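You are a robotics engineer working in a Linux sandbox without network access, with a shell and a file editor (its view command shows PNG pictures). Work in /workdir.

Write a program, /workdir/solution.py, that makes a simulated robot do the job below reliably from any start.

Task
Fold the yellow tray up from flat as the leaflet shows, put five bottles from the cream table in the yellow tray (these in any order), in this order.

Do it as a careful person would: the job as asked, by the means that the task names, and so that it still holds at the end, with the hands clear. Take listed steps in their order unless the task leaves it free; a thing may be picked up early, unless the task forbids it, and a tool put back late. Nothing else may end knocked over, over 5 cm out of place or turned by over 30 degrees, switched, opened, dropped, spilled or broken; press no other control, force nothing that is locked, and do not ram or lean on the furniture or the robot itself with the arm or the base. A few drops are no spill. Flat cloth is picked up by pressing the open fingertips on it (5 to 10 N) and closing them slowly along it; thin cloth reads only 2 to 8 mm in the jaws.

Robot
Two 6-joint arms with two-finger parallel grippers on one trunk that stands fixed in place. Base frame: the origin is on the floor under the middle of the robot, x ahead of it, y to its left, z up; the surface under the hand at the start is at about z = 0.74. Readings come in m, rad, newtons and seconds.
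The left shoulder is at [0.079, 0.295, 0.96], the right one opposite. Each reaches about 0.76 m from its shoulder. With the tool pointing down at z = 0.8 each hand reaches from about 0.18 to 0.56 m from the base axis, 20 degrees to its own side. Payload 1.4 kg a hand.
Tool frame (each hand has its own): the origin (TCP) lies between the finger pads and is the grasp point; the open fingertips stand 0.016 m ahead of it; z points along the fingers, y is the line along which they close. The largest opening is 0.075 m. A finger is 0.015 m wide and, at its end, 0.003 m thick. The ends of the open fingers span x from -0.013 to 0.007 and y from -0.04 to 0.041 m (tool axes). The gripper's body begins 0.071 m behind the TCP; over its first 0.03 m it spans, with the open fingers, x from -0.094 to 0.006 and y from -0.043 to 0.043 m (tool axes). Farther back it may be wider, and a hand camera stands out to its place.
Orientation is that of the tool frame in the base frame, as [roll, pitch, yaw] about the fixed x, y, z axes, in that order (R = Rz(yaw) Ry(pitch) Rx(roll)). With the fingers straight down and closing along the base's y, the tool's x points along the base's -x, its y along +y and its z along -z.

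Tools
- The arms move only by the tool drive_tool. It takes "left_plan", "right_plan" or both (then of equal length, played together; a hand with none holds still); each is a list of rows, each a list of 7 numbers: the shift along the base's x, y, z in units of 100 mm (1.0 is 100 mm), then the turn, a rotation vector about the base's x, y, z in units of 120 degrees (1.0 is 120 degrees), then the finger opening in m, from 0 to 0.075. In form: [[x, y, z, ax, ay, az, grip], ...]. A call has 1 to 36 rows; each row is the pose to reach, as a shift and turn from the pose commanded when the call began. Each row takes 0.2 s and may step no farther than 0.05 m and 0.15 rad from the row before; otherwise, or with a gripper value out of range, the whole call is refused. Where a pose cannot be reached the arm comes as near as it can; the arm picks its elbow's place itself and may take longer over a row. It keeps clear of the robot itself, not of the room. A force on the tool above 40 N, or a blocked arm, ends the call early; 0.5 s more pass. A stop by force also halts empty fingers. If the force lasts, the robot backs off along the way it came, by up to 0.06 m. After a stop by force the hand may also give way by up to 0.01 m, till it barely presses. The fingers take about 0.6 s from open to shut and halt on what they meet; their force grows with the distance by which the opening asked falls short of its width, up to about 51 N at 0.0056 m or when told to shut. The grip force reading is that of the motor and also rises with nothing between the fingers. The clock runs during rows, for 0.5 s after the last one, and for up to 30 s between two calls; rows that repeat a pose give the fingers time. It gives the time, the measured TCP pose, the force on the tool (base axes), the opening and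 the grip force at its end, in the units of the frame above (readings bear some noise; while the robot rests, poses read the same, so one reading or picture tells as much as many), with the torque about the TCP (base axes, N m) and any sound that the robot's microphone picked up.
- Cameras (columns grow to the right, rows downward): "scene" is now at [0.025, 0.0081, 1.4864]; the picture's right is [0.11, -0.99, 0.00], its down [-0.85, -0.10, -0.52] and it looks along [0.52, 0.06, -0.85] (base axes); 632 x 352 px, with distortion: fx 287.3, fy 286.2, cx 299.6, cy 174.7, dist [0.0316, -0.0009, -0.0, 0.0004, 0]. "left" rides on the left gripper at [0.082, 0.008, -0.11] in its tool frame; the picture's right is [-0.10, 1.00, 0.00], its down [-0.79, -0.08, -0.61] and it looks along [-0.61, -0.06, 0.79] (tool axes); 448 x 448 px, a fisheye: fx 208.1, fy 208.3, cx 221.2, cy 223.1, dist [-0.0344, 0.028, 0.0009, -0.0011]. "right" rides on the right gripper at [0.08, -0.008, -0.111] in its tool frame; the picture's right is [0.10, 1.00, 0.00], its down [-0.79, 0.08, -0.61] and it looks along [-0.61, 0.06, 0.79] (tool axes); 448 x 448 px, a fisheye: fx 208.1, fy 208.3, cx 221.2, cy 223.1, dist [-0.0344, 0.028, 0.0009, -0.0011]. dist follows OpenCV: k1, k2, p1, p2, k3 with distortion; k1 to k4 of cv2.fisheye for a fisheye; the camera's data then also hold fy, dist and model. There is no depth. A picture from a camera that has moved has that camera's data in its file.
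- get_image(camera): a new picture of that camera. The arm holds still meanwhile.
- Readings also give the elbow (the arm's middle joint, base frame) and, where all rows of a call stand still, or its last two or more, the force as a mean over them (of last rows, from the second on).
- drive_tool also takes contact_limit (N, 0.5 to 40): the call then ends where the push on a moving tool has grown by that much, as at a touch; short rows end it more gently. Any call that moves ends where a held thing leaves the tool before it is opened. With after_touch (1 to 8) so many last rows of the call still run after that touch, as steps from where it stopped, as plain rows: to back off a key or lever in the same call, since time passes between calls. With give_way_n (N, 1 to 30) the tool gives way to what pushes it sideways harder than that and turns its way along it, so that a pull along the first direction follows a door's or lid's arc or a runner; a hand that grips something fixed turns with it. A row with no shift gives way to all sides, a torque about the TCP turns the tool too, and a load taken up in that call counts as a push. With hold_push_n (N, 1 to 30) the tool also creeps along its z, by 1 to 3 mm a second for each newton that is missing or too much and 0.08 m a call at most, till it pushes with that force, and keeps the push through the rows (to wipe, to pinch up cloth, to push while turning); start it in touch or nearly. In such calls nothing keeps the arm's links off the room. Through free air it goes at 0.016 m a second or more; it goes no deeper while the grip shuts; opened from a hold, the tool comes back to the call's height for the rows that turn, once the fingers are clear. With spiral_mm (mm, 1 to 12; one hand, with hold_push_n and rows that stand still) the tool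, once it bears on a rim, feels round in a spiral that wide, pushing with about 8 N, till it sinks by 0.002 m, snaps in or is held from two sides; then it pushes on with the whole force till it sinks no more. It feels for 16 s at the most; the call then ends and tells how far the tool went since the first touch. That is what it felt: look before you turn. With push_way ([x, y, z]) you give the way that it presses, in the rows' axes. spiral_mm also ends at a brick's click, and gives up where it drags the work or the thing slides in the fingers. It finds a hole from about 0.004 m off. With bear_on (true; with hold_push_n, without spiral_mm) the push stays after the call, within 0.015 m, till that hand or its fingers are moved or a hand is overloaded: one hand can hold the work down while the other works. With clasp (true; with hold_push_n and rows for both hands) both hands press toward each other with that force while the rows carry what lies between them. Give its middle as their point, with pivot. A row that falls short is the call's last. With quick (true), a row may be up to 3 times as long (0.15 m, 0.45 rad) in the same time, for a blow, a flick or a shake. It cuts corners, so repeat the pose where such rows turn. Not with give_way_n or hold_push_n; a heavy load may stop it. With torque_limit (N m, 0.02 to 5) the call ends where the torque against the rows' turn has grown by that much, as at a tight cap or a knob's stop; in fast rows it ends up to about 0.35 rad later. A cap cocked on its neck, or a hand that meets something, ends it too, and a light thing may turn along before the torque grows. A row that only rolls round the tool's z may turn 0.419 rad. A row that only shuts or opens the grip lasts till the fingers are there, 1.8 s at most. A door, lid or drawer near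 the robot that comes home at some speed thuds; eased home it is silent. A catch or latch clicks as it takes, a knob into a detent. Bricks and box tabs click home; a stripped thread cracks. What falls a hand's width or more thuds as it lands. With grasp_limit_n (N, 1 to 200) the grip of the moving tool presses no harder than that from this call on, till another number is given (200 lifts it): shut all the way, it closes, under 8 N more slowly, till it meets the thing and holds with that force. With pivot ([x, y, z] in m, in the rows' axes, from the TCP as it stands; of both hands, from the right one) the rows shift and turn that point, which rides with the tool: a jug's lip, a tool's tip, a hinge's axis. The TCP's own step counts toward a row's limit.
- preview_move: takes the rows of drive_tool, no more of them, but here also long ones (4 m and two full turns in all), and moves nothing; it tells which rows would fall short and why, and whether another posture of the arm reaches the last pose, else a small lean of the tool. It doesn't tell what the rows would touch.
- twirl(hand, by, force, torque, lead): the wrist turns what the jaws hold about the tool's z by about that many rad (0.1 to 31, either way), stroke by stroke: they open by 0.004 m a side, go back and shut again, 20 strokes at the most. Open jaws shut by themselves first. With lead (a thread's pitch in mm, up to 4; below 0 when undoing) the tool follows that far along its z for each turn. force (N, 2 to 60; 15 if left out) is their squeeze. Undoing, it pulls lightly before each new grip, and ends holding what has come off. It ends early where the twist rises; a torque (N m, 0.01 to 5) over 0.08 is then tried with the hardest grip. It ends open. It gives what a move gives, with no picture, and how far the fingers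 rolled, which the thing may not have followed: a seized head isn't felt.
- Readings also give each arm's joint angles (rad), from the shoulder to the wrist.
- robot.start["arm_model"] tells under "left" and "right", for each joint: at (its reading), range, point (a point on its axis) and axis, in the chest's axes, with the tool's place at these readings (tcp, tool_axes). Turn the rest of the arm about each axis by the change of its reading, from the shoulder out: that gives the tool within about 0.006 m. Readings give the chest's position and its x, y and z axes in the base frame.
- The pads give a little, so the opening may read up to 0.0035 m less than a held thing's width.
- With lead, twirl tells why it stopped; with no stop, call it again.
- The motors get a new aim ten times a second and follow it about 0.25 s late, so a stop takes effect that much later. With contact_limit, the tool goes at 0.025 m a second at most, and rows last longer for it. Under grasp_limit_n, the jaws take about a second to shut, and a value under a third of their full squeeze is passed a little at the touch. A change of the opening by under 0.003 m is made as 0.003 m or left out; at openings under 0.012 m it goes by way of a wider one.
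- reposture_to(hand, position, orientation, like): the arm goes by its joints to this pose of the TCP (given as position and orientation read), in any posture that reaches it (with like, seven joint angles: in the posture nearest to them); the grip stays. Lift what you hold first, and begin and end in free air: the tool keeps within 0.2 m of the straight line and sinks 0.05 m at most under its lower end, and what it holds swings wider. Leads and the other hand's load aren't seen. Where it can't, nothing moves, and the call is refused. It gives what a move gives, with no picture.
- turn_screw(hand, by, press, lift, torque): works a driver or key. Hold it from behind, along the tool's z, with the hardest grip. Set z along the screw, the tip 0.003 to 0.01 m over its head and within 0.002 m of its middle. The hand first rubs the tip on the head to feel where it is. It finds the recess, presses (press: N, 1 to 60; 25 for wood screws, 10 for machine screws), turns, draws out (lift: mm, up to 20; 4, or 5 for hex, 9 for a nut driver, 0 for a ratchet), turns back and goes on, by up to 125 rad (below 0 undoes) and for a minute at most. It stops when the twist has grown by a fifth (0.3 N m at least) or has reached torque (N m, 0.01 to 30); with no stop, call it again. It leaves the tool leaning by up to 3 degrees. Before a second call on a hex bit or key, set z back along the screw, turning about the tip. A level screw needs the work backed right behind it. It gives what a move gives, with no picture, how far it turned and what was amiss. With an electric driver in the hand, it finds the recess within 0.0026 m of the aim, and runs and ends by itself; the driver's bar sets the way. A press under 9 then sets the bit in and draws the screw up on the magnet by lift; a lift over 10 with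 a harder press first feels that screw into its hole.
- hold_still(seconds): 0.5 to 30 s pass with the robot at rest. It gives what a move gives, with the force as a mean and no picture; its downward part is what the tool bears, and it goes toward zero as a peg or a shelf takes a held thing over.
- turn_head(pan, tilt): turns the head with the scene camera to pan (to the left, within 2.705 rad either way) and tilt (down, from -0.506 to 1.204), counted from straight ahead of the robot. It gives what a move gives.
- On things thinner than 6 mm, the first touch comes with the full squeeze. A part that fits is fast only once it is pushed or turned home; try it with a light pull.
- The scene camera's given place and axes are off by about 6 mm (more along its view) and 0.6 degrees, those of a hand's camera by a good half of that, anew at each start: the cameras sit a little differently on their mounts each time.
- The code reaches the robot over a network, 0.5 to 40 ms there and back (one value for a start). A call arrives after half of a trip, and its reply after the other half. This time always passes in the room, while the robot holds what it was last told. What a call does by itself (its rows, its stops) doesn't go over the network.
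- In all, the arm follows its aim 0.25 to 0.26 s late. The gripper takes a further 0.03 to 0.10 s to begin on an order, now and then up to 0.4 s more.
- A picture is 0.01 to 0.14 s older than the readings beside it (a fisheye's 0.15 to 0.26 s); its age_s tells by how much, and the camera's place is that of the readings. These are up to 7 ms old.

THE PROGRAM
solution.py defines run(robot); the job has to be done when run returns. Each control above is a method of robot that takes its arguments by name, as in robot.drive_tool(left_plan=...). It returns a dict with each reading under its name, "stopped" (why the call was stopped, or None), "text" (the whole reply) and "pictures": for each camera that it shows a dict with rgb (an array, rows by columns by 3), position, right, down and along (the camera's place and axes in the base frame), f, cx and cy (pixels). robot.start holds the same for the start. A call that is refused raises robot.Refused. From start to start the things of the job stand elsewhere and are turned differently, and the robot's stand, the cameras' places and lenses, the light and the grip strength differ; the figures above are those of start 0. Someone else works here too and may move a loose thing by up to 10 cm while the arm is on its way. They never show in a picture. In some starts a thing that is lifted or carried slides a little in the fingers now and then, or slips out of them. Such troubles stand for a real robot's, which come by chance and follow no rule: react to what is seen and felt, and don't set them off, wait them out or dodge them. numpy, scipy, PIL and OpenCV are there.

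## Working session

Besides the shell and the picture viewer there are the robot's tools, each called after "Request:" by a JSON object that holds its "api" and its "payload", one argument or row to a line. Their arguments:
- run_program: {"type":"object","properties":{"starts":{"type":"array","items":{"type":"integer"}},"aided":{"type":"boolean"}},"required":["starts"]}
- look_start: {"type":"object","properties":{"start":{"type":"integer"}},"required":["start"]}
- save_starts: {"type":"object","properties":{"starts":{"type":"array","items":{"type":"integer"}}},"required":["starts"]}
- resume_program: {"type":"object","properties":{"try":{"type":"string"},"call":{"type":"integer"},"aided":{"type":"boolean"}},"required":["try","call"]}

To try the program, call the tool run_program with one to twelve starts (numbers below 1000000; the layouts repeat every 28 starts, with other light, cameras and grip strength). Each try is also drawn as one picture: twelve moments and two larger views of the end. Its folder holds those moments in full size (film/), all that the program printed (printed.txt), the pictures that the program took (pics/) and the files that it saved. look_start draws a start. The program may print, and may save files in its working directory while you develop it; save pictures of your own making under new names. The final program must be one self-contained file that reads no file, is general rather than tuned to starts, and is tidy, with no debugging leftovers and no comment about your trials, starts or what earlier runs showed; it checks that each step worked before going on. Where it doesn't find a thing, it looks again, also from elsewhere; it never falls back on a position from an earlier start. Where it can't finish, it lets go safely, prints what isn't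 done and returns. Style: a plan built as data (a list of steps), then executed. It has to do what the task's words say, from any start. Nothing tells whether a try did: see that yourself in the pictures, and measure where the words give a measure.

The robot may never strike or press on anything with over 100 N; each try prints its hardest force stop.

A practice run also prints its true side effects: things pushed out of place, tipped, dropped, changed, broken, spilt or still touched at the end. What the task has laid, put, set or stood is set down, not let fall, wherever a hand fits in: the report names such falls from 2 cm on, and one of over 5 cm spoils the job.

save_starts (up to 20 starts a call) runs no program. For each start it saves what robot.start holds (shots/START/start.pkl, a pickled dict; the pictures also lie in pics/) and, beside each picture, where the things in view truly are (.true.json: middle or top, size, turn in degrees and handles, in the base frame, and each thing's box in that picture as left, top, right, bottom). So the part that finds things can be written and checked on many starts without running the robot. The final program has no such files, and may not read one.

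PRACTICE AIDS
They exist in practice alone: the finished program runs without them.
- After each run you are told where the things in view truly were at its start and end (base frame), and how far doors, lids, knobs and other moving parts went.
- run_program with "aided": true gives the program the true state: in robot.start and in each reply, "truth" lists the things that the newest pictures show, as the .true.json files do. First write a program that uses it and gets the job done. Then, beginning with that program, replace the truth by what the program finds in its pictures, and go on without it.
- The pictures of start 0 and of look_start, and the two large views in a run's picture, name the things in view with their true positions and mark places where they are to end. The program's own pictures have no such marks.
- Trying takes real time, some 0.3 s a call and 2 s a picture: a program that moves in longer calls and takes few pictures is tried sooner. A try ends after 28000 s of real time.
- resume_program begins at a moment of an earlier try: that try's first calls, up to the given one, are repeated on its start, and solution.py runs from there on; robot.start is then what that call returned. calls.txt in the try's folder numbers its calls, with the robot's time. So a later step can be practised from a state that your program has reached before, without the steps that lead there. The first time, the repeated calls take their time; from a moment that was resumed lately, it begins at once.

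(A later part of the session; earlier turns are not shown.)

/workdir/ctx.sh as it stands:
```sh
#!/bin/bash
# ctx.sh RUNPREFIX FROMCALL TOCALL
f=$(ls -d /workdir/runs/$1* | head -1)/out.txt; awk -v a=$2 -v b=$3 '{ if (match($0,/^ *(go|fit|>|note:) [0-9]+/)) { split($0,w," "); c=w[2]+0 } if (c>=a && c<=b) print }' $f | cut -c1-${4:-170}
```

```bash
cd /workdir; ./ctx.sh 094_start41 240 400 210 | head -170
```

```text
  fit 245 OK [[155, 144], [139, 123], [112, 103]] moved [11.4 -1.4] -2.9  | w-=55
  bottles [[0.57, 0.44], [0.57, -0.13], [0.62, 0.34], [0.62, 0.41], [0.45, -0.16]]
  place (0.43 0.11 -22) -> (0.43 0.11 -22) margin 8
 > 245 right clamp {'u': -0.068, 'lean': 10, 'roll': 90} m8
  fit 247 OK [[143, 105]] moved [ 2.4 -1.6] 0.1  | 
   go 248 lag [-2.5 -3.2  0. ] f [ 0.2  0.1 -7. ] w 0.068 
   go 249 lag [-11.9  -2.3  -1. ] f [ 1.5  0.  -7.8] w 0.0022 w-=91 e--=88 o-=38
 > 250 left raise_flap {'tilt': 10} m8
  fit 252 OK [[116, 94]] moved [-5.2  4.6] 0.4  | 
   go 253 lag [0.3 0.5 1. ] f [-0.1  0.1  0.5] w 0.075 
   go 255 lag [ 1.9 -2.2 -2.1] f [-0.5 -2.4  1.2] w 0.075 w-=80 o+=9 t+=6 i+=5 e--=86
   note: 257 ['left hand out of reach, approached as far as the arm can: row 15 (row 15: the arm would meet the other arm; short by 0.005 m and 0.0 rad)']
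!! TROUBLE 9 call 257 the left arm was stopped: out of reach | w+=82 e++=92 e+-=88 w-=90 e-+=92 e--=92 o+=22 o-=42 | w+=79 w-=90 e++=88 e-+=89 o+=83 t+=7 i+=6 e+-=86 e--=86 o-=38 t-=1 i-=1
  fit 264 OK [[156, 143], [127, 111], [119, 108]] moved [  8.9 -10.9] 0.1 o+=38 | 41
  bottles [[0.57, -0.13], [0.56, 0.44], [0.62, 0.34], [0.44, -0.16], [0.62, 0.41]]
## 10 roll the left end in and latch it t=734.9
  place (0.44 0.10 -21) -> (0.44 0.10 -21) margin 8
 > 264 right clamp {'u': -0.068, 'lean': 10, 'roll': 90} m8
  fit 266 OK [[140, 105]] moved [ 3.7 -1.4] -0.3  | w-=55 e-+=86 o+=41 t+=1 i+=1
   go 267 lag [-3.6 -0.6  0.4] f [ 0.3 -0.1 -7.3] w 0.0683 
   go 268 lag [-10.7  -1.5  -1.2] f [ 1.3  0.  -8.2] w 0.0022 w-=91
 > 269 left roll_end {'tilt': 20} m8
  fit 271 OK [[71, 56]] moved [-2.7  0.6] 0.5  | e-+=88 e--=88
   go 272 lag [-0.2 -1.7 -0.8] f [-0.3  0.5  1. ] w 0.0096 
   go 273 lag [-1.6 -0.2 -3.3] f [ 0.1 -0.1  0. ] w 0.0096 
   go 274 lag [ 1.1  1.  -3.6] f [-0.4 -0.1  0.6] w 0.0165 o+=54
   go 275 lag [-1.5  1.8 -1.3] f [-0.3 -0.4  0.9] w 0.0293 o+=65 t+=3
   go 276 lag [-1.2  2.1 -2.1] f [-0.3 -0.7  1.5] w 0.042 o+=77 i+=3
   go 277 lag [-0.5  2.4 -0.1] f [-0.1 -1.2  1.3] w 0.0547 e++=90 e-+=90 o+=90 t+=5
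   go 278 lag [0.9 5.5 0. ] f [ 0.  -2.2  1.1] w 0.0235 t+=9 i+=7
   go 279 lag [1.1 5.5 1. ] f [ 0.3 -3.2  0.3] w 0.0299 t+=14 i+=11
   go 280 lag [1.9 1.4 2.1] f [ 0.1 -3.4  0.2] w 0.0357 e++=92 e-+=95 t+=26
   go 281 lag [ 2.5 -3.   3.2] f [ 0.1 -3.  -0.8] w 0.0423 e-+=97 t+=36 i+=13
   go 282 lag [ 2.  -4.7  1.7] f [-0.3 -2.1 -0.5] w 0.0476 e++=94 t+=46
   go 283 lag [ 2.3 -4.3  3.6] f [-0.8 -1.3 -0.3] w 0.0504 t+=53
   go 284 lag [ 2.8 -3.4  7.1] f [-0.1 -0.9 -3.1] w 0.0536 e++=96 t+=58
   go 285 lag [ 3.5 -4.3 -0.6] f [-1.   0.  -1.9] w 0.0564 e-+=94 t+=64 i+=26
   go 286 lag [ 3.6 -4.   2.7] f [-1.3  0.7 -2.2] w 0.0566 e-+=91 i+=29
   go 287 lag [ 2.7 -1.6  3.2] f [-1.5  1.  -2.5] w 0.0566 i+=39
   go 288 lag [ 1.2 -1.4 -2. ] f [-2.4  1.4 -0.3] w 0.0566 e++=94 t+=66 i+=52
   go 289 lag [-1.3  0.6  1.6] f [-2.1  1.3 -1. ] w 0.0488 e++=90 o+=87 t+=71
   go 290 lag [-3.5  3.2 -0.1] f [-2.   0.7 -0. ] w 0.0361 t+=78 i+=60
   go 291 lag [-4.6  8.7  0.7] f [-1.4 -0.8  0.1] w 0.0239 i+=80
   go 292 lag [-3.1  6.6  2.2] f [ 0.5 -1.1 -0.3] w 0.0328 t+=73 i+=77
   go 293 lag [-3.1  3.6  1.1] f [ 0.7 -0.5 -1. ] w 0.0085 o+=90 t+=68 i+=112
   go 294 lag [-7.8  2.  -7.7] f [ 0.7 -0.4  0.5] w 0.0134 
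   go 295 lag [-7.6  0.6 -7.6] f [ 0.6 -0.2  0.5] w 0.0085 
   go 296 lag [-8.3  2.1 -7.7] f [ 0.6 -0.5  0.9] w 0.0134 
   go 297 lag [ 0.9 -1.  -0.1] f [-0.2  0.4 -0. ] w 0.0295 e++=88 e-+=89 o+=52 t+=41 i+=66
  fit 299 OK [[109, 85], [37, 31]] moved [-0.5 -1.8] -1.2 o+=52 | 52
 > 299 left roll_again {'tilt': 10} m8
  fit 301 OK [[73, 59]] moved [-2.5  2.3] 0.8  | 
   go 302 lag [-0.5 -1.2 -0.2] f [-0.2  0.3  0.8] w 0.0696 
   go 303 lag [-2.7 -0.5 -2.4] f [-0.1  0.3  1.3] w 0.0696 o+=54
   go 304 lag [-1.   1.1 -1.7] f [-0.2  0.3  1.8] w 0.0696 o+=62
   go 305 lag [ 0.4  1.5 -0.4] f [-0.3  0.1  1.6] w 0.0696 o+=69
   go 306 lag [ 0.2  2.9 -0.2] f [-0.4 -0.3  1.9] w 0.0696 o+=74
   go 307 lag [0.3 4.  0. ] f [-0.5 -0.9  2. ] w 0.0697 o+=81
   go 308 lag [-0.3  3.6  0.3] f [-0.4 -1.6  1.7] w 0.0697 o+=88
   go 309 lag [ 0.2 -0.5  5. ] f [-0.3 -1.5  1.3] w 0.0468 
   go 310 lag [0.1 2.2 2.6] f [-0.1 -2.1  0.1] w 0.0441 o+=90
   go 311 lag [0.9 0.6 3. ] f [ 0.  -2.2 -0.9] w 0.0441 
   go 312 lag [1.2 1.  1.9] f [ 0.  -2.4 -1.4] w 0.0413 
   go 313 lag [1.3 0.5 0.8] f [-0.2 -2.5 -0.7] w 0.0385 t+=45 i+=70
   go 314 lag [1.2 0.6 0.6] f [-0.5 -2.6 -0. ] w 0.0357 t+=49 i+=75
   go 315 lag [1.9 0.  5. ] f [-0.2 -2.5 -2.2] w 0.033 t+=51 i+=80
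   go 316 lag [ 2.3 -1.   3.8] f [-0.1 -2.3 -4.3] w 0.0281 t+=55 i+=88
   go 317 lag [ 0.5 -1.5 -1.5] f [-0.4 -2.2 -3.3] w 0.0244 t+=61 i+=94
   go 318 lag [-0.3  2.8  0.9] f [ 0.1 -0.6 -0.3] w 0.0322 o+=88 t+=55
   go 319 lag [-1.1  1.5  0. ] f [ 0.1 -0.2  0.4] w 0.0083 o+=90 t+=63 i+=116
   go 320 lag [-4.1 -1.  -8.9] f [-0.1  0.3  2.4] w 0.0134 t+=66 i+=108
   go 321 lag [-4.   0.1 -8.9] f [-0.2 -0.   2.5] w 0.0085 t+=68 i+=112
   go 322 lag [-5.1 -2.5 -9.8] f [0.  0.4 2. ] w 0.0137 i+=108
   go 323 lag [ 0.8 -0.6 -1. ] f [-0.1  0.2 -0.1] w 0.0299 o+=52 t+=41 i+=68
  fit 325 OK [[103, 86], [38, 32]] moved [ 1.4 -5.6] -0.7 o+=49 | 52
 > 325 left roll_again {'tilt': 10} m8
  fit 327 OK [[75, 58]] moved [-1.8  0.7] 0.9  | 
   go 328 lag [-0.2 -0.7 -1.1] f [-0.1  0.2  0.5] w 0.0698 
   go 329 lag [-1.2 -0.4 -3.2] f [-0.1  0.1  0.5] w 0.0698 o+=54
   go 330 lag [-0.8 -0.5 -3.3] f [-0.2  0.2  0.8] w 0.0698 o+=61
   go 331 lag [-0.9  3.3 -3.5] f [-0.2 -0.3  1.1] w 0.0699 o+=66
   go 332 lag [-0.3  4.6 -2.3] f [-0.3 -0.9  1.5] w 0.0699 o+=74
   go 333 lag [-1.7  3.3 -2.8] f [-0.3 -1.3  2.4] w 0.0699 o+=83
   go 334 lag [-0.4  5.   0.5] f [-0.1 -2.2  2.1] w 0.0699 o+=90
   go 335 lag [0.9 0.4 6.9] f [ 0.1 -2.5  0.8] w 0.0471 
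   go 336 lag [1.4 3.4 3.9] f [ 0.3 -3.3 -0.8] w 0.0442 
   go 337 lag [1.3 2.  2.7] f [ 0.3 -3.6 -1.1] w 0.0442 
   go 338 lag [1.5 1.9 1.5] f [-0.  -3.7 -0.3] w 0.0415 
   go 339 lag [2.4 1.4 2.3] f [-0.3 -4.  -0.2] w 0.0389 t+=44 i+=72
   go 340 lag [2.3 1.5 2.2] f [-0.4 -4.3 -0.6] w 0.0363 t+=48 i+=76
   note: 341 ['stopped in row 2 (left hand): the held thing left the tool; the commanded pose is now the measured one']
   go 345 lag [3.2 1.9 7.8] f [-0.1 -4.3 -3.1] w 0.0325 e-+=91 i+=81
   note: 346 ['stopped in row 2 (left hand): the held thing left the tool; the commanded pose is now the measured one']
   go 350 lag [ 3.3 -0.2  7.7] f [ 0.1 -4.2 -5.5] w 0.0289 t+=52 i+=87
   note: 351 ['stopped in row 2 (left hand): the held thing left the tool; the commanded pose is now the measured one']
   go 355 lag [ 0.2 -0.3 -7. ] f [-1.  -4.5 -0.7] w 0.0247 t+=58 i+=98
   go 356 lag [2.4 4.3 2.4] f [-0.1 -0.9 -0.3] w 0.0321 o+=88 t+=53
   go 357 lag [1.1 2.3 0.3] f [-0.2 -0.5  0.6] w 0.0086 o+=90 t+=64 i+=115
   note: 358 ['stopped in row 4 (left hand): the force on the tool passed its limit at 40 N (the readings are from after the stop); the commanded pose is now the measured one']
   go 362 lag [-3.2 -1.2 -8.5] f [-0.2  0.1  2.6] w 0.0129 t+=66 i+=109
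   go 363 lag [-2.5  0.2 -7.1] f [-0.3 -0.2  2.4] w 0.0087 i+=113
   go 364 lag [-4.8 -0.  -8.3] f [-0.1 -0.   2.9] w 0.0131 i+=109
   go 365 lag [-2.  -0.5 -0.7] f [-0.1  0.2  1.3] w 0.0302 e-+=88 o+=52 t+=41 i+=68
  fit 367 OK [[105, 89], [35, 31]] moved [ 2.5 -3.5] -0.8 o+=48 | 52
!! TROUBLE 10 call 367 the tabs did not click home | w+=82 e++=92 e+-=88 w-=90 e-+=92 e--=92 o+=48 t+=56 i+=62 o-=42 | w+=79 w-=91 e++=88 e-+=88 o+=52 t+=41 i+=68 e+-=86 e--=88 o-=38 t-=1 i-=1
  fit 374 OK [[154, 139], [131, 109], [127, 97]] moved [13.5 -4.1] -0.4 o+=43 t+=56 i+=62 | 37 62 50
  bottles [[0.59, -0.13], [0.57, 0.44], [0.63, 0.34], [0.63, 0.42], [0.45, -0.16]]
## 10 roll the left end in and latch it t=911.8
  place (0.46 0.10 -22) -> (0.46 0.10 -22) margin 8
 > 374 right clamp {'u': -0.068, 'lean': 10, 'roll': 90} m8
  fit 376 OK [[138, 95]] moved [-2.  -0.7] -0.1  | w+=83 w-=58 o+=50 t+=37 i+=62 e--=86
   go 377 lag [-3.4 -3.1  1.8] f [ 0.4  0.3 -8.4] w 0.0679 
   go 378 lag [-11.9  -2.1   1.2] f [ 1.4  0.  -7.4] w 0.0021 w-=91
 > 379 left roll_again {'tilt': 10} m8
  fit 381 OK [[73, 52]] moved [-7.2 -2.4] 1.0  | e--=88
   go 382 lag [-1.3  0.1 -0.6] f [-0.1  0.   0.5] w 0.072 
   go 383 lag [-2.1 -0.3 -1.8] f [ 0.1 -0.  -0.3] w 0.072 
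   go 384 lag [-1.2  0.9 -4.1] f [-0.  -0.1  0.7] w 0.072 o+=57
   go 385 lag [-0.2  1.8 -5.4] f [-0.1 -0.4  0.6] w 0.0722 o+=65
   go 386 lag [-0.2  4.  -5. ] f [-0.5 -0.8  2.9] w 0.0722 o+=74
   go 387 lag [0.9 5.6 0.4] f [-0.5 -1.8  2.1] w 0.0722 o+=83
   go 388 lag [0.8 6.4 0.5] f [-0.4 -2.8  1.7] w 0.0723 e++=90 o+=90
   go 389 lag [2.2 3.  4.9] f [-0.2 -3.8 -0.8] w 0.0469 
   go 390 lag [1.8 6.4 2.2] f [-0.2 -4.9 -1.7] w 0.0442 
   go 391 lag [2.3 4.5 2.8] f [-0.2 -5.6 -2.7] w 0.0443 
   note: 392 ['left hand out of reach, approached as far as the arm can: row 2 (row 2: the arm would meet the other arm; short by 0.004 m and 0.035 rad)']
!! TROUBLE 10 call 392 the left arm was stopped: out of reach | w+=82 e++=92 e+-=88 w-=90 e-+=92 e--=92 o+=90 t+=81 i+=20 o-=42 | w+=83 w-=92 e++=90 e-+=90 o+=90 t+=40 i+=66 e+-=86 e--=88 o-=37 t-=1 i-=1
  fit 400 OK [[154, 133], [132, 108], [126, 99]] moved [12.8 -1.5] -1.3 o+=44 t+=56 i+=62 | 37 62 50
  bottles [[0.59, -0.13], [0.63, 0.34], [0.57, 0.44], [0.63, 0.42], [0.45, -0.16]]
## 10 roll the left end in and latch it t=977.2
  place (0.46 0.09 -22) -> (0.46 0.09 -22) margin 8
 > 400 right clamp {'u': -0.068, 'lean': 10, 'roll': 90} m8
```

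```bash
cd /workdir; python3 dev/rolls.py '094_*'; cat src/e_tray.py | head -60; cat dev/h.py; cat dev/spy.py
```

```text
094_start40 top 140 + w79 e(87, 86) tilt10 t90 sq(67, 113, 79) n1 c1 || - w88 e(87, 87) tilt10 t99 sq(69, 111, 88) n1 c1
094_start41 top 143 + w79 e(88, 86) tilt20 t64 sq(68, 112, 79) n2 c0
094_start42 top 140 + w80 e(88, 89) tilt10 t98 sq(70, 110, 80) n1 c1 || - w88 e(87, 88) tilt10 t99 sq(70, 110, 88) n1 c1
094_start43 top 140 + w81 e(85, 87) tilt10 t99 sq(72, 108, 81) n1 c1 || - w88 e(87, 87) tilt10 t99 sq(68, 112, 88) n2 c0
094_start44 top 143 + w79 e(88, 87) tilt10 t98 sq(70, 110, 79) n1 c1 || - w88 e(88, 88) tilt10 t100 sq(70, 110, 88) n2 c0
094_start45 top 140 + w80 e(86, 87) tilt10 t99 sq(74, 106, 80) n1 c1 || - w88 e(88, 88) tilt10 t100 sq(70, 111, 88) n2 c0
094_start51 top 140 + w81 e(87, 88) tilt10 t98 sq(70, 110, 81) n1 c1 || - w88 e(86, 87) tilt10 t100 sq(71, 109, 88) n1 c1
094_start55 top 140 + w81 e(88, 87) tilt10 t99 sq(70, 110, 81) n1 c1 || - w88 e(86, 87) tilt10 t100 sq(69, 111, 88) n1 c1
094_start56 top 140 + w80 e(87, 86) tilt10 t98 sq(69, 111, 80) n1 c1 || - w88 e(87, 88) tilt10 t100 sq(69, 112, 88) n2 c0
094_start58 top 140 + w81 e(87, 87) tilt10 t99 sq(68, 112, 81) n1 c1 || - w88 e(86, 87) tilt10 t99 sq(69, 111, 88) n1 c1
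094_start62 top 143 
094_start82 top 140 + w80 e(86, 88) tilt10 t98 sq(74, 106, 80) n1 c1 || - w88 e(86, 88) tilt10 t99 sq(70, 109, 88) n2 c0

# ---------------------------------------------------------------- the tray's pattern
# Tray frame: origin under the floor's middle, x across (away from the robot), y along (to the left).
# s = -1 or 1 names the near or far long wall, e = -1 or 1 the right or left end.

CARD = .003
HALF_WIDTH, HALF_LENGTH = .069, .113        # the floor, to its creases
WALL, EAR_ROOT, EAR, OUTER, TOP, INNER = .0483, .110, .066, .0485, .0065, .047
FLAP = OUTER + TOP + INNER
CREASED, STANDING = 37, 70                  # a wall's angle from which it can be clamped, and can take its ears
TURNED_IN, LIFTED = 78, 25                  # the angles from which an ear and an end flap are ready for rolling
CURLED = 20                                 # the angle of an end's ridge from which it has been rolled before


def pattern():
    """Each panel's parent, hinge point, hinge axis and outline in the flat blank."""
    w, n, z = HALF_WIDTH, HALF_LENGTH, CARD / 2
    ridge, lip = n + OUTER, n + OUTER + TOP
    panels = {'floor': (None, None, None, A([(w, -n), (w, n), (-w, n), (-w, -n)]))}
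    for s in (1, -1):
        outline = A([(w, -.1115), (w + WALL, -.1115), (w + WALL, .1115), (w, .1115)])
        panels['wall', s] = 'floor', A([s * w, 0, z]), -s * Y, outline * [s, 1]
        for e in (1, -1):
            outline = A([(.1155, .110), (.113, .150), (.0997, .176), (.0765, .176), (.0727, .172), (.0727, .110)])
            panels['ear', s, e] = ('wall', s), A([0, e * EAR_ROOT, z]), e * X, outline * [s, e]
    for e in (1, -1):
        for name, parent, y0, y1, x0, x1 in (('outer', 'floor', n, ridge, .0705, .0705),
                                             ('top', ('outer', e), ridge, lip, .067, .067),
                                             ('inner', ('top', e), lip, lip + INNER, .0667, .0638)):
            panels[name, e] = parent, A([0, e * y0, z]), e * X, A([(x0, y0), (x1, y1), (-x1, y1), (-x0, y0)]) * [1, e]
    return panels


def hangs_on(name, hinge):
    return name == hinge or (name != 'floor' and hangs_on(PANELS[name][0], hinge))


PANELS = pattern()
NAMES = list(PANELS)
HINGES = NAMES[1:]
MOVES = {hinge: A([hangs_on(name, hinge) for name in NAMES]) for hinge in HINGES}
BOUNDS = np.hstack([[[*outline.min(0), 0], [*outline.max(0), CARD]] for *_, outline in PANELS.values()]).astype(np.float32)


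def rim():
    """Points along the cut edges, creases and slots: place, outward direction, panel, whether cut."""
    cut = {'wall': (1,), 'ear': (0, 1, 2, 4), 'outer': (0, 2), 'top': (), 'inner': (0, 1, 2)}
    bent = {'wall': (3,), 'ear': (5,), 'outer': (1, 3), 'top': (1, 3), 'inner': (3,)}
    rows = []
    for index, name in enumerate(HINGES, 1):
        outline = PANELS[name][3]
        for edge in cut[name[0]] + bent[name[0]]:
            a, b = outline[edge], outline[(edge + 1) % len(outline)]
            out = unit([b[1] - a[1], a[0] - b[0]])
            out *= np.sign(out @ (a - outline.mean(0)))
            count = max(2, round(np.linalg.norm(b - a) / .007))
            for f in (np.arange(count) + .7) / (count + .4):
                p = a + (b - a) * f
                on_tab = name[0] == 'inner' and edge == 1 and .021 < abs(p[0]) < .052
                if not on_tab:

# ===== dev harness
import os, pickle, io, contextlib, traceback, time
np.set_printoptions(precision=4, suppress=True, linewidth=200)
def mm(x): return np.round(A(x)*1000,1)
class _P(pickle.Pickler):
    def reducer_override(s,o):
        if type(o).__name__=='function' and o.__module__==__name__: return (dict,([('__fn__',o.__name__)],))
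        if not isinstance(o,type) and globals().get(type(o).__name__) is type(o) and type(o).__module__==__name__: return (dict,([('__cls__',type(o).__name__),*o.__dict__.items()],))
        return NotImplemented
def loadobj(f):
    memo={}
    def fix(o):
        if isinstance(o,dict):
            if id(o) in memo: return memo[id(o)]
            if '__fn__' in o: return globals()[o['__fn__']]
            d={k:fix(v) for k,v in o.items()}
            if '__cls__' in d: C=globals()[d.pop('__cls__')]; x=C.__new__(C); x.__dict__.update(d); d=x
            memo[id(o)]=d; return d
        if isinstance(o,list): return [fix(v) for v in o]
        if isinstance(o,tuple): return tuple(fix(v) for v in o)
        return o
    raw=pickle.load(open(f,'rb')); return fix(raw)
def dumpobj(o,f):
    with open(f,'wb') as h: _P(h).dump(o)
TN={('wall',1):'front wall',('wall',-1):'back wall'}
for _e,_s in((1,'right'),(-1,'left')): TN.update({('ear',1,_e):_s+' front ear',('ear',-1,_e):_s+' back ear',('outer',_e):_s+' outer wall',('top',_e):_s+' wall top',('inner',_e):_s+' inner wall'})
DEV=dict(calls=0,truth={},bottles=[],pics=0,quiet=False)
class Spy:
    def __init__(s,r): s.r=r; s.start=r.start; s.take(r.start)
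    def take(s,r):
        for t in r.get('truth',[]):
            if t['name']!='bottle': DEV['truth'][t['name'].replace('yellow tray','').strip()]=t
        if 'truth' in r: DEV['bottles']=[t for t in r['truth'] if t['name']=='bottle']
    def __getattr__(s,n):
        f=getattr(s.r,n)
        if not callable(f) or n=='Refused': return f
        def g(**k):
            r=f(**k); DEV['calls']+=1; s.take(r); DEV['time']=r.get('time',DEV.get('time'))
            extra=[l for l in r['text'].split('\n') if not l.startswith(('left_','right_','chest','head','time','left joints','right joints','stops so far'))]
            if extra and n!='get_image': print('   note:',DEV['calls'],[e[:260] for e in extra])
            return r
        return g
def truth():
    m=-1 if '' in DEV['truth'] and DEV['truth']['']['yaw']%360>180 else 1
    return {k:DEV['truth'].get(TN[(k[0],*(m*x for x in k[1:]))],{}).get('now',0.) for k in TN}
def truetray():
    t=DEV['truth']['']; return Tray([*t['centre'][:2],.74],t['yaw']%180-90)
def tang(full=False):
    t=truth(); old=DEV.setdefault('shown',{}); ks=[k for k,v in t.items() if (abs(v)>.7 if full else abs(v-old.get(k,0))>1.5)]; old.update({k:t[k] for k in ks})
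    return ' '.join(k[0][0]+''.join('+' if v>0 else '-' for v in k[1:])+'=%.0f'%t[k] for k in ks)
def save(name,job):
    r=job.rig.robot; job.rig.robot=None; dumpobj((job,dict(DEV)),f'ck_{name}.pkl'); job.rig.robot=r; print('CHECKPOINT',name,'call',DEV['calls'])
def load(robot,run,name):
    job,d=loadobj(f'/workdir/runs/{run}/ck_{name}.pkl'); DEV.update(d); job.rig.robot=robot; return job
def slim(cam):
    c=Camera.__new__(Camera); c.__dict__={k:v for k,v in cam.__dict__.items() if k not in('light','yellow','card','hues','hidden')}; return c
def fat(c):
    arms=c.arms; c.read_colours(); c.arms=arms; c.hidden|=arms; return c
def keep(job,cams,name):
    dumpobj(dict(cams=[slim(c) for c in cams],tray=job.tray,room=job.room,truth=truth(),all=DEV['truth'],bottles=DEV['bottles'],arms=job.rig.arms,hinges=DEV.get('hinges')),f'x_{name}.pkl')

# ---- dev tracing
def est(j,keys=None): return ' '.join(k[0][0]+''.join('+' if v>0 else '-' for v in k[1:])+'=%.0f'%v for k,v in j.tray.angles.items() if (k in keys if keys else abs(v)>.7))
def wrapm(cls,name,after):
    f=getattr(cls,name)
    def g(s,*a,**k):
        r=f(s,*a,**k); after(s,r,*a,**k); return r
    g.__name__=name; setattr(cls,name,g)
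def sw(w): return '%s %s %s m%d'%(w.side,w.script.__name__,{k:(int(v) if abs(v)>=1 else round(float(v),3)) if np.isscalar(v) else np.round(v,3).tolist() for k,v in w.setting.items() if k not in('s','e','bottle')},w.margin*1000)
_track=track
def track(*a,**k):
    r=_track(*a,**k); DEV['agree']=r.tolist(); return r
_fit=Hands.fit
def fit(j,cams,hinges=()):
    hinges=list(hinges); c0=j.tray.centre; y0=j.tray.yaw; DEV['pics']+=1
    DEV['hinges']=hinges
    if DEV.get('keep') or hinges: keep(j,cams,'%03d'%DEV['calls'])
    r=_fit(j,cams,hinges)
    if not r and not(DEV.get('keep') or hinges): keep(j,cams,'%03d'%DEV['calls'])
    ag=A(DEV['agree']).sum(0)
    if hinges or not r or DEV.get('loud') or ag[1]<.7*ag[0]: print('  fit',DEV['calls'],'OK' if r else 'FAIL',DEV['agree'],'moved',mm(j.tray.centre-c0)[:2],'%.1f'%(j.tray.yaw-y0),est(j,hinges) if hinges else '','|',(' '.join('%.0f'%truth()[k] for k in hinges) if hinges else tang()) if DEV['truth'] else '')
    return r
Hands.fit=fit
_app=Job.approach
def approach(j,w): print(' >',DEV['calls'],sw(w)); _app(j,w)
Job.approach=approach
_mb=Job.move_bottle
def move_bottle(j,w,b):
    print(' >',DEV['calls'],sw(w),b.foot[:2].round(3),'' if b.standing else 'LYING'); _mb(j,w,b)
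Job.move_bottle=move_bottle
def _go(j,r,side,ways,*a,**k):
    if DEV.get('loud'):
        w=ways[-1]; arm=j.arms[side]; print('   go',DEV['calls'],'lag',mm(j.where(side,w.tool)-w.p),'f',np.round(arm.felt(w.tool)@j.tray.T,1),'w',arm.width,tang())
wrapm(Hands,'go',_go)
wrapm(Hands,'land',lambda j,r,side,way:print('  landed',mm(j.where(side,way.tool)-way.p)))
wrapm(Hands,'placing',lambda j,r,*a:print('  place (%.2f %.2f %.0f) -> (%.2f %.2f %.0f) margin %.0f'%(*r[0][0].centre[:2],r[0][0].yaw,*r[0][-1].centre[:2],r[0][-1].yaw,r[1].margin*1000 if r[1] else -99)))
wrapm(Room,'find_bottles',lambda s,r,*a:print('  bottles',[b.foot[:2].round(2).tolist()+([] if b.standing else ['L']) for b in s.bottles]))
_real_run=run
wrapm(Job,'count_bottles',lambda j,r,*a:print('  loaded',[mm(b.foot[:2]).round().tolist() for b in j.loaded]) if j.loaded else 0)
def steps(j,first=0,last=99,tries=None):
    mish=[0]*len(PLAN); again=False; DEV.setdefault('ck',0)
    while max(mish)<(tries or DEV.get('tries',TRIES)):
        i=0
        try:
            if again and j.surveyed: j.recover()
            for i,(name,f,args) in enumerate(PLAN):
                if first<=i<=last:
                    c=DEV['calls']; buf=io.StringIO()
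                    DEV['head']='## %d %s t=%s'%(i,name,DEV.get('time')); getattr(j,f.__name__)(*args)
                    if DEV['calls']>c: save(str(i)+('_%d'%DEV['calls'] if os.path.exists(f'ck_{i}.pkl') else ''),j)
            print('ALL DONE t',DEV.get('time'),'mishaps',sum(mish)); return
        except (Trouble,j.rig.robot.Refused) as t:
            print('!! TROUBLE',i,'call',DEV['calls'],t,'|',est(j),'|',tang(1) if DEV['truth'] else ''); mish[i]+=1; again=True; first=0
    print('GAVE UP'); j.let_go()
_print=print
def print(*a,**k):
    h=DEV.pop('head',None)
    if h: _print(h)
    _print(*a,**k)
```

```bash
cd /workdir; for s in 42 43 44 56; do echo "== $s"; awk '/left roll_end/{p=1} p{print; n++} n>26{exit}' runs/094_start$s/out.txt | cut -c1-130; done
```

```text
== 42
 > 220 left roll_end {'tilt': 10} m8
  fit 222 OK [[61, 49]] moved [ 3.4 -3.9] 0.6  | 
   go 223 lag [ 0.1 -0.7 -0.2] f [ 0.   0.1 -0.1] w 0.0103 
   go 224 lag [-0.7  2.2 -4.1] f [-0.2 -0.2  0.5] w 0.0103 o+=42
   go 225 lag [-1.1 -0.1 -3. ] f [-0.1 -0.2  0.7] w 0.0191 o+=55
   go 226 lag [-2.7  0.6 -3.6] f [ 0.  -0.2  1. ] w 0.0309 o+=66
   go 227 lag [-1.3  2.5 -3. ] f [ 0.2 -0.7  1. ] w 0.0428 o+=76 t+=3
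   go 228 lag [-0.9  2.  -1.3] f [ 0.3 -1.1  0.7] w 0.055 e++=90 o+=90
   go 229 lag [1.  4.3 1.5] f [ 0.2 -1.8  0.4] w 0.0237 t+=7 i+=5
   go 230 lag [0.1 5.3 1.2] f [ 0.3 -2.7 -0.2] w 0.0302 t+=12 i+=10
   go 231 lag [0.3 3.8 0.9] f [ 0.5 -3.6 -1.4] w 0.0367 e++=92 e-+=94 t+=21 i+=12
   go 232 lag [ 0.3  1.  -0.4] f [ 0.2 -3.5 -0.6] w 0.0424 e-+=98 t+=34
   go 233 lag [ 0.8 -1.7  2. ] f [ 0.4 -3.5 -1.6] w 0.0481 e++=94 e-+=101 t+=45
   go 234 lag [ 0.3 -6.   2.3] f [ 0.5 -2.6 -2.2] w 0.0519 e++=96 t+=56
   go 235 lag [ 0.3 -5.7  0.4] f [ 0.6 -1.8 -2.6] w 0.0546 t+=65
   go 236 lag [ 0.  -4.9  0.1] f [ 0.8 -1.3 -3.5] w 0.0575 e++=98 t+=73
   go 237 lag [-0.3 -4.6  0.1] f [ 0.9 -0.6 -3.9] w 0.0575 e-+=99 t+=80
   go 238 lag [-1.1 -4.  -1.9] f [ 0.7  0.3 -2.2] w 0.0575 t+=89 i+=14
   go 239 lag [ 0.2 -1.8  0.4] f [ 0.6  0.6 -2. ] w 0.0546 e++=94 e-+=90 t+=98
   go 240 lag [-0.1 -1.8  4. ] f [ 0.9  0.7 -3.4] w 0.0487 
   go 241 lag [ 0.8  0.5 -0.3] f [ 1.   0.5 -4.1] w 0.0384 e++=92 i+=32
   go 242 lag [0.9 7.5 0.9] f [ 0.8 -0.7 -4. ] w 0.0235 i+=56
   go 243 lag [2.5 4.1 7.1] f [-0.  -0.8 -1.2] w 0.034 e++=90 i+=47
   go 244 lag [1.8 1.9 6.6] f [ 0.3 -0.3 -1.9] w 0.0084 t+=70 i+=110
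   note: 245 ['heard: click, click']
   go 245 lag [-4.   2.8 -5.8] f [-0.  -0.1  2.1] w 0.0126 t+=83 i+=96
   go 246 lag [-2.1  0.4 -3.3] f [0.1 0.1 0.8] w 0.0304 
== 43
 > 215 left roll_end {'tilt': 10} m8
  fit 217 OK [[88, 71]] moved [-1.3  1.3] -1.4  | 
   go 218 lag [-2.4  1.1 -2.3] f [ 0.1 -0.3 -0.5] w 0.01 
   go 219 lag [-3.   0.8 -3. ] f [-0.   0.7  1.4] w 0.01 
   go 220 lag [-0.2  2.4 -0.2] f [-0.1  0.1  1.3] w 0.0177 o+=49
   go 221 lag [0.7 1.6 0.8] f [-0.1 -0.7  0.2] w 0.0296 o+=61
   go 222 lag [-0.5  1.  -0.8] f [-0.3 -0.6  0.4] w 0.0425 o+=72 t+=4 i+=4
   go 223 lag [-0.6  2.3 -1. ] f [-0.2 -1.3 -0.3] w 0.0553 e++=88 e-+=89 o+=85
   go 224 lag [-1.1  1.6 -2.3] f [-0.2 -1.2  0.5] w 0.0231 e++=90 o+=90
   go 225 lag [-1.7  3.8 -1.3] f [-0.2 -1.5  1.3] w 0.0299 t+=8 i+=6
   go 226 lag [-1.7  3.9  0.1] f [-0.  -2.2  0.6] w 0.0366 t+=13 i+=10
   go 227 lag [-0.9  2.9  1.7] f [ 0.3 -3.3 -1.2] w 0.042 e-+=92 t+=22 i+=12
   go 228 lag [-1.  -0.1  1. ] f [ 0.4 -3.1 -1.1] w 0.0478 e++=92 e-+=94 t+=35
   go 229 lag [-0.8 -1.7  0.1] f [ 0.6 -2.7 -0.8] w 0.0507 t+=47
   go 230 lag [-0.3 -2.9  1.3] f [ 0.7 -2.2 -0.4] w 0.0534 e++=95 t+=56
   go 231 lag [ 0.  -3.2  2.7] f [ 0.9 -2.  -1.4] w 0.0563 t+=64
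   go 232 lag [ 2.1 -5.9  3.1] f [ 1.  -1.6 -2.7] w 0.0563 e++=97 t+=75
   go 233 lag [  6.7 -10.3   4.8] f [ 0.8 -1.  -4.2] w 0.0563 t+=83
   go 234 lag [ 6.3 -7.4 -2. ] f [-0.3  0.8 -0.4] w 0.0563 e++=93 e-+=92 t+=99 i+=15
   go 235 lag [ 6.1 -7.4  3.4] f [-1.   1.8  0.3] w 0.0485 
   go 236 lag [ 5.5 -5.9  5.8] f [-1.4  2.2 -0.7] w 0.0384 i+=26
   go 237 lag [ 3.4 -0.4  4.3] f [-1.7  1.7 -2. ] w 0.0262 i+=48
   go 238 lag [ 1.7 -1.6  2.7] f [-0.2  0.1 -0.1] w 0.0342 e++=89 e-+=90 o+=88
   go 239 lag [ 4.1 -4.9  4.5] f [-0.3  0.7  0.2] w 0.0087 t+=72 i+=108
   note: 240 ['heard: click, click']
   go 240 lag [ -0.9   6.5 -10.2] f [-0.7 -0.4  3.9] w 0.0134 t+=84 i+=96
   go 241 lag [ 0.6  3.8 -1.2] f [-0.4 -0.3  1.8] w 0.0296 
== 44
 > 301 left roll_end {'tilt': 10} m8
  fit 303 OK [[73, 57]] moved [0.4 0.7] 0.4  | 
   go 304 lag [ 0.2 -1.8  0.8] f [-0.1  0.5  0.4] w 0.0101 
   go 305 lag [-0.2 -0.5 -0.4] f [-0.2  0.1 -0.2] w 0.0101 
   go 306 lag [-2.   2.3 -1.9] f [-0.  -0.3  0.3] w 0.0181 o+=50
   go 307 lag [-2.3  1.5 -0.5] f [ 0.4 -1.  -0.6] w 0.0309 o+=63
   go 308 lag [-2.6  0.2 -0.3] f [ 0.5 -1.  -0.4] w 0.0426 e-+=89 o+=74 t+=4 i+=3
   go 309 lag [-3.7  1.4 -3.2] f [ 0.6 -0.6  2. ] w 0.0546 o+=87
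   go 310 lag [3.1 1.6 3. ] f [ 0.7 -1.6 -0.2] w 0.0231 e++=90 o+=90
   go 311 lag [2.1 1.7 2. ] f [ 0.8 -2.3 -1.7] w 0.0298 t+=10 i+=8
   go 312 lag [2.1 0.7 2.1] f [ 0.8 -2.8 -3.1] w 0.0363 e-+=91 t+=17 i+=13
   go 313 lag [ 1.6 -1.6 -0.4] f [ 0.7 -2.7 -4. ] w 0.042 e++=92 t+=31
   go 314 lag [ 0.5 -3.5 -2. ] f [ 0.6 -1.9 -3.3] w 0.0479 t+=45
   go 315 lag [-0.3 -2.7 -1.7] f [ 0.6 -1.3 -2.9] w 0.0506 e++=95 t+=54
   go 316 lag [ 0.3 -2.5  0.1] f [ 0.7 -1.  -3.2] w 0.0552 t+=61
   go 317 lag [ 0.  -2.6 -0.6] f [ 0.6 -0.4 -2.4] w 0.0552 e++=98 t+=71
   go 318 lag [ 2.8 -3.6  0.9] f [ 0.4  0.1 -2.1] w 0.0584 t+=79
   go 319 lag [ 4.  -2.6  2.3] f [-0.1  0.5 -1.6] w 0.0584 t+=88
   go 320 lag [ 3.6 -2.8  1.9] f [-0.5  1.  -1.1] w 0.0554 e++=93 t+=98 i+=15
   go 321 lag [ 3.5 -1.4  3.9] f [-0.4  0.9 -3.3] w 0.0485 o+=89 i+=22
   go 322 lag [ 2.3 -2.5  0.8] f [-0.6  1.3 -3.3] w 0.0386 e++=91 i+=37
   go 323 lag [ 0.   0.7 -2.1] f [-0.8  1.3 -2.2] w 0.0258 i+=55
   go 324 lag [-0.8 -1.1 -0.5] f [-0.   0.3  0.8] w 0.0342 e++=90 i+=50
   go 325 lag [ 0.4 -1.4  1.1] f [ 0.4  0.4 -2. ] w 0.0084 t+=70 i+=110
   note: 326 ['heard: click, click']
   go 326 lag [-4.7  1.9 -5.8] f [-0.3  0.   4.7] w 0.0134 t+=80 i+=99
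   go 327 lag [-1.1 -0.5 -0.1] f [ 0.2 -0.  -0.8] w 0.0304 
== 56
 > 283 left roll_end {'tilt': 10} m8
  fit 285 OK [[70, 53]] moved [-1.   0.7] -0.7  | 
   go 286 lag [-1.1  0.1  1.1] f [-0.3  0.7  2.4] w 0.0094 
   go 287 lag [-3.2 -0.8 -2.6] f [0.2 0.6 1.8] w 0.0094 
   go 288 lag [0.8 4.  3.5] f [0.1 0.  1.9] w 0.0184 o+=50
   go 289 lag [1.8 3.5 3.8] f [ 0.1 -0.8  0.9] w 0.0302 o+=62
   go 290 lag [2.6 0.8 3.2] f [-0.4 -0.7  1. ] w 0.0428 e-+=88 o+=74 t+=4 i+=3
   go 291 lag [2.3 2.3 2.4] f [-0.9 -0.8  1.8] w 0.0547 e++=89 o+=86
   go 292 lag [0.2 2.4 3.2] f [-1.1 -1.   2.5] w 0.0238 e-+=90 o+=90
   go 293 lag [-0.9  3.7  3.5] f [-0.8 -1.8  2.2] w 0.0295 e++=90 t+=9 i+=7
   go 294 lag [-0.5  4.4  5.6] f [-0.3 -2.8  0.8] w 0.036 t+=13 i+=10
   go 295 lag [-0.4  2.7  5.7] f [ 0.  -3.4 -0. ] w 0.0425 t+=22 i+=13
   go 296 lag [-0.1 -0.3  5.4] f [ 0.2 -3.4 -0.5] w 0.0475 e-+=94 t+=33
   go 297 lag [ 0.2 -1.7  6.9] f [ 0.5 -3.3 -1.5] w 0.0504 e++=93 t+=42
   go 298 lag [ 1.4 -5.8  3.6] f [ 0.  -2.1 -0.1] w 0.0551 e++=95 t+=60
   go 299 lag [ 1.7 -5.4  4.8] f [-0.2 -1.2  0. ] w 0.058 t+=68
   go 300 lag [ 1.3 -4.9  6.2] f [-0.1 -0.5 -0.6] w 0.0583 t+=75
   go 301 lag [ 1.3 -3.9  7.7] f [ 0.2 -0.  -2.5] w 0.0583 e++=97 e-+=91 t+=80
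   go 302 lag [ 1.7 -2.7  1.7] f [-0.3  0.6 -0.5] w 0.0554 e++=93 t+=98
   go 303 lag [ 1.6 -3.4  6.7] f [-0.2  1.1 -1.6] w 0.0486 i+=15
   go 304 lag [ 1.8 -2.   7. ] f [-0.2  1.4 -1.8] w 0.0385 i+=26
   go 305 lag [1.1 4.3 6.1] f [-0.1  0.5 -2. ] w 0.0238 i+=50
   go 306 lag [1.6 0.5 7.2] f [ 0.4 -0.2 -2.3] w 0.0346 e++=90 i+=46
   go 307 lag [-1.9 -1.   5.1] f [ 0.7  0.4 -2.4] w 0.0086 e-+=90 t+=69 i+=111
   note: 308 ['heard: click, click']
   go 308 lag [-4.3  3.4 -6.5] f [-0.1 -0.6  2.8] w 0.0137 t+=82 i+=98
   go 309 lag [-0.3  2.9  1.1] f [ 0.1 -0.4 -0.2] w 0.0306 
```

```bash
cd /workdir; python3 dev/rolls.py '09[0-2]_*' 2>/dev/null; python3 dev/rolls.py '08*' 2>/dev/null; cat dev/rolls.py
```

```text
import re,glob,sys
for f in sorted(sum((glob.glob(f'/workdir/runs/{p}/out.txt') for p in sys.argv[1:]),[])):
    st={}; cur=None; out=[]
    for l in open(f):
        if l.startswith(' >'):
            if cur: out.append(cur)
            cur=None
            if 'roll_end' in l: sg='+' if 'left' in l else '-'; cur=dict(sg=sg,w=st.get('w+'),wn=st.get('w-'),e=(st.get('e+'+sg),st.get('e-'+sg)),tilt=re.search(r"tilt': (\S+)}",l)[1],t=None,sq=None,n=0,click=0)
            if 'overfold' in l: top=re.search(r"top': (\d+)",l)[1]
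        m=re.match(r'  fit \d+ OK.* w\+=(\d+) e\+\+=\S+ \| (\d+)',l)
        if m: st['w+']=int(m[2])
        if l.startswith('   go') or (l.startswith('  fit') and '|' in l):
            for k,v in re.findall(r'([weoti][+-]+)=(-?\d+)',l.split('|')[-1]): st[k]=int(v)
            if cur and l.startswith('   go'):
                sg=cur['sg']
                if cur['t'] is None and st.get('i'+sg,0)>22: cur['t']=st.get('t'+sg); cur['w2']=st.get('w+')
                w=float(re.search(r' w (\S+)',l)[1])
                if cur['t'] and w<.0105:
                    cur['n']+=1
                    if not cur['sq']: cur['sq']=(st.get('t'+sg),st.get('i'+sg),st.get('w+'))
        if cur and 'click' in l and 'note' in l: cur['click']=1
    if cur: out.append(cur)
    print(f.split('/')[-2],'top',top,' || '.join('%s w%s e%s tilt%s t%s sq%s n%d c%d'%(c['sg'],c['w'],c['e'],c['tilt'],c['t'],c['sq'],c['n'],c['click']) for c in out))
```

```bash
cd /workdir; cat src/b_kin.py; ls runs | sed 's/_.*//' | uniq -c | tr '\n' ' '; ls runs/094_start41 | head -100 | tr '\n' ' '; cat dev/q20.py
```

```text
# ---------------------------------------------------------------- the arms' kinematics and bulk

JOINTS = [0, 1, 3, 4, 5, 6]
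SLACK = .007            # reach left unused: with a straight elbow the joints' friction reads as a great force
# Spheres (x, y, z, radius) that cover a finger, y counted outward from its pad, and the rest of a hand.
FINGER = A([(x, y, z, r) for z, y, r, xs in (
    (14.5, .7, 1.5, (6, 0, -5)), (8, 1.5, 2.5, (5, -3, -11)), (0, 2.5, 3.5, (4, -7, -17)),
    (-14, 4.5, 6, (2, -13, -28)), (-32, 8, 9, (-1, -22, -42)), (-52, 14, 15, (-6, -30, -55, -80))) for x in xs]) / 1000
PALM = A([(x, y, -78, 20) for x in (-10, -45, -80) for y in (-28, 0, 28)]
         + [(-44, 0, z, 33) for z in (-110, -140, -170, -200)]
         + [(25, 0, -120, 14), (52, 0, -120, 14), (82, 0, -115, 26)]) / 1000
HAND = 2 * len(FINGER) + len(PALM)
RADII = np.r_[FINGER[:, 3], FINGER[:, 3], PALM[:, 3], .048, [.042] * 6]


def hand_spheres(p, R, grip):
    half = np.broadcast_to(A(grip, float) / 2, p.shape[:-1])[..., None, None]
    finger = FINGER[:, :3] + half * Y
    local = np.concatenate([finger, finger * [1, -1, 1], PALM[:, :3] + 0 * half], -2)
    return p[..., None, :] + local @ np.swapaxes(R, -1, -2)


class Chain:
    """Forward and inverse kinematics of one arm; all methods take stacks of poses too."""

    def __init__(self, model, origin, axes):
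        self.at = A(model['at'])[JOINTS]
        self.range = A(model['range'])[JOINTS]
        self.points = origin + A(model['point'])[JOINTS] @ axes
        self.axes = unit(A(model['axis'])[JOINTS] @ axes)
        self.tcp = origin + A(model['tcp']) @ axes
        self.R = square((A(model['tool_axes']) @ axes).T)
        self.skew = A([np.cross(np.eye(3), axis) for axis in self.axes])
        P = self.points
        wrist = P[5] + self.axes[5] * ((P[4] - P[5]) @ self.axes[5])
        self.wrist = self.R.T @ (wrist - self.tcp)
        self.links = [np.linalg.norm(a - b) for a, b in ((P[1], P[2]), (P[2], P[3]), (P[3], wrist))]
        self.shoulder = np.hypot(*(P[1] - P[0])[:2]), P[1][2]
        self.zero = self.angles(self.tcp, self.R)[0]
        slopes = wrap(self.angles(*self.fk(self.at + .01 * np.eye(6))[:2])[0] - self.zero) / .01
        self.to_joints = np.linalg.inv(np.round(slopes))

    def fk(self, q):
        """Tool place and axes, and each joint's point and axis."""
        q = A(q, float) - self.at
        R, t, points, axes = np.eye(3), np.zeros(3), [], []
        for i, K in enumerate(self.skew):
            points.append(R @ self.points[i] + t)
            axes.append(R @ self.axes[i])
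            a = q[..., i, None, None]
            R = R @ (np.eye(3) + np.sin(a) * K + (1 - np.cos(a)) * (K @ K))
            t = points[-1] - R @ self.points[i]
        return (R @ self.tcp + t, R @ self.R,
                np.stack(np.broadcast_arrays(*points), -2), np.stack(np.broadcast_arrays(*axes), -2))

    def angles(self, p, R):
        """The posture as plain geometric angles, and how much reach is left."""
        upper, fore, drop = self.links
        w = p + R @ self.wrist - self.points[0]
        heading = np.arctan2(w[..., 1], w[..., 0])
        out = np.stack([np.cos(heading), np.sin(heading), 0 * heading], -1)
        side, z = np.cross(UP, out), R[..., :, 2]
        pitch = np.arctan2(dot(z, out), -z[..., 2])
        r = dot(w, out) - drop * np.sin(pitch) - self.shoulder[0]
        h = w[..., 2] + self.points[0][2] + drop * np.cos(pitch) - self.shoulder[1]
        d = np.hypot(r, h)
        a = np.arccos(np.clip((upper ** 2 + d ** 2 - fore ** 2) / (2 * upper * d), -1, 1))
        b = np.arccos(np.clip((fore ** 2 + d ** 2 - upper ** 2) / (2 * fore * d), -1, 1))
        ahead = unit(np.cross(z, side))
        roll = np.arctan2(dot(R[..., :, 1], ahead), -dot(R[..., :, 0], ahead))
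        rise = np.arctan2(h, r)
        return np.stack([heading, rise + a, rise - b, pitch, np.arcsin(np.clip(dot(z, side), -1, 1)), roll], -1), upper + fore - d

    def ik(self, p, R):
        """Joint angles, and the room left to the nearest limit (rad; below 0 is out of reach)."""
        angles, slack = self.angles(p, R)
        q = self.at + wrap(angles - self.zero) @ self.to_joints
        q[..., 5] = wrap(q[..., 5])
        room = np.minimum(q - self.range[:, 0], self.range[:, 1] - q).min(-1)
        return q, np.minimum(room, 10 * (slack - SLACK))

    def spheres(self, q, grip):
        """Centres of the spheres (see RADII) that cover hand and forearm."""
        p, R, P, _ = self.fk(q)
        fore = P[..., 3:4, :] + (P[..., 2:3, :] - P[..., 3:4, :]) * np.linspace(0, 1, 6)[:, None]
        return np.concatenate([hand_spheres(p, R, grip), P[..., 4:5, :], fore], -2)


def apart(a, b):
    """Least gap between two arms' spheres."""
    squares = dot(a, a)[..., :, None] + dot(b, b)[..., None, :] - 2 * a @ np.swapaxes(b, -1, -2)
    return ((np.sqrt(abs(squares)) - RADII).min(-1) - RADII).min(-1)

      1 003       1 004       1 005       1 006       1 007       1 008       1 009       2 010       1 011       1 012       1 013       1 014       1 015       1 016       1 017       1 018       1 019       1 020       1 021       1 022       1 023       1 024       1 025       1 026       1 027       1 028       1 029       1 030       1 031       1 032       1 033       1 034       1 035       1 036       1 037       1 038       1 039       1 040       1 041       1 042       1 043       1 044       1 045       1 046       1 047       1 048       1 049       1 050       1 051       1 052       1 053       1 054       1 055       1 056       1 057       1 058       1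 059       1 060       1 061       1 062       1 063       1 064       1 065       1 066       1 067       6 068       1 069       1 070       1 071       1 072       1 073       2 074       4 075       1 076       1 077       1 078       1 079       1 080      12 081       1 082       1 083      12 084       1 085       1 086       1 087       1 088       1 089       1 090      12 091      12 092       1 093      12 094 calls.txt ck_0.pkl ck_1.pkl ck_2.pkl ck_4.pkl ck_5.pkl ck_6.pkl ck_7.pkl ck_8.pkl film film.png out.txt pics printed.txt solution.py x_036.pkl x_038.pkl x_041.pkl x_043.pkl x_045.pkl x_047.pkl x_050.pkl x_052.pkl x_058.pkl x_064.pkl x_089.pkl x_095.pkl x_098.pkl x_100.pkl x_102.pkl x_104.pkl x_106.pkl x_109.pkl x_111.pkl x_117.pkl x_119.pkl x_125.pkl x_127.pkl x_134.pkl x_136.pkl x_145.pkl x_147.pkl x_152.pkl x_159.pkl x_161.pkl x_170.pkl x_180.pkl x_186.pkl x_189.pkl x_191.pkl x_195.pkl x_197.pkl x_201.pkl x_207.pkl x_209.pkl x_215.pkl x_218.pkl x_220.pkl x_224.pkl x_226.pkl x_230.pkl x_232.pkl x_239.pkl x_245.pkl x_247.pkl x_252.pkl x_264.pkl x_266.pkl x_271.pkl x_299.pkl x_301.pkl x_325.pkl x_327.pkl x_367.pkl x_374.pkl x_376.pkl x_381.pkl x_400.pkl x_402.pkl x_407.pkl x_432.pkl x_434.pkl x_439.pkl exec(open('/workdir/dev/u.py').read())
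class R:
    class Refused(Exception): pass
run=sys.argv[1]
j=load(R(),run,'0'); vars(j).update(loadobj(f'/workdir/tmp/dry_{run}.pkl'))
print([b.foot for b in j.room.bottles], j.tray.centre, j.tray.yaw)
b=j.room.bottles[0]; side='left'; chain=j.arms[side].chain
spots=j.parking(b,A([[*b.middle,.04]])); goals={(*p,.025):c for p,c in spots.items()}; print([j.tray.at(p) for p in spots])
ch=ways_to_carry(side,j.tray,chain.points[0],b,goals,(-45,0,45))
q,room=chain.ik(j.tray.at(ch.p),j.tray.T@ch.R); sp=chain.spheres(q,ch.grip); g=j.room.gaps(sp)
m=np.min([room.min(1)/10,ch.own,g.min((1,2))],0)
for i in np.argsort(-m)[:12]:
    k=np.unravel_index(g[i].argmin(),g[i].shape); s=ch.settings[i]
    print({a:np.round(v,2) for a,v in s.items() if a in('azimuth','tilt','heading','grip')},'reach',mm(room[i].min()/10),room[i].argmin(),'own',mm(ch.own[i]),'room',mm(g[i].min()),k,sp[i][k])
_c=j.choose
def ch2(*a,**k):
    w=_c(*a,**k); print(w.side,w.margin,w.setting,len(a[0].settings)); return w
j.choose=ch2
print(length((b.foot-chain.points[0])[:2]))
print(j.plan_carry(j.room.bottles, lambda bottle: j.parking(bottle, A([[*bottle.middle, .04]])), (-45, 0, 45)))
```

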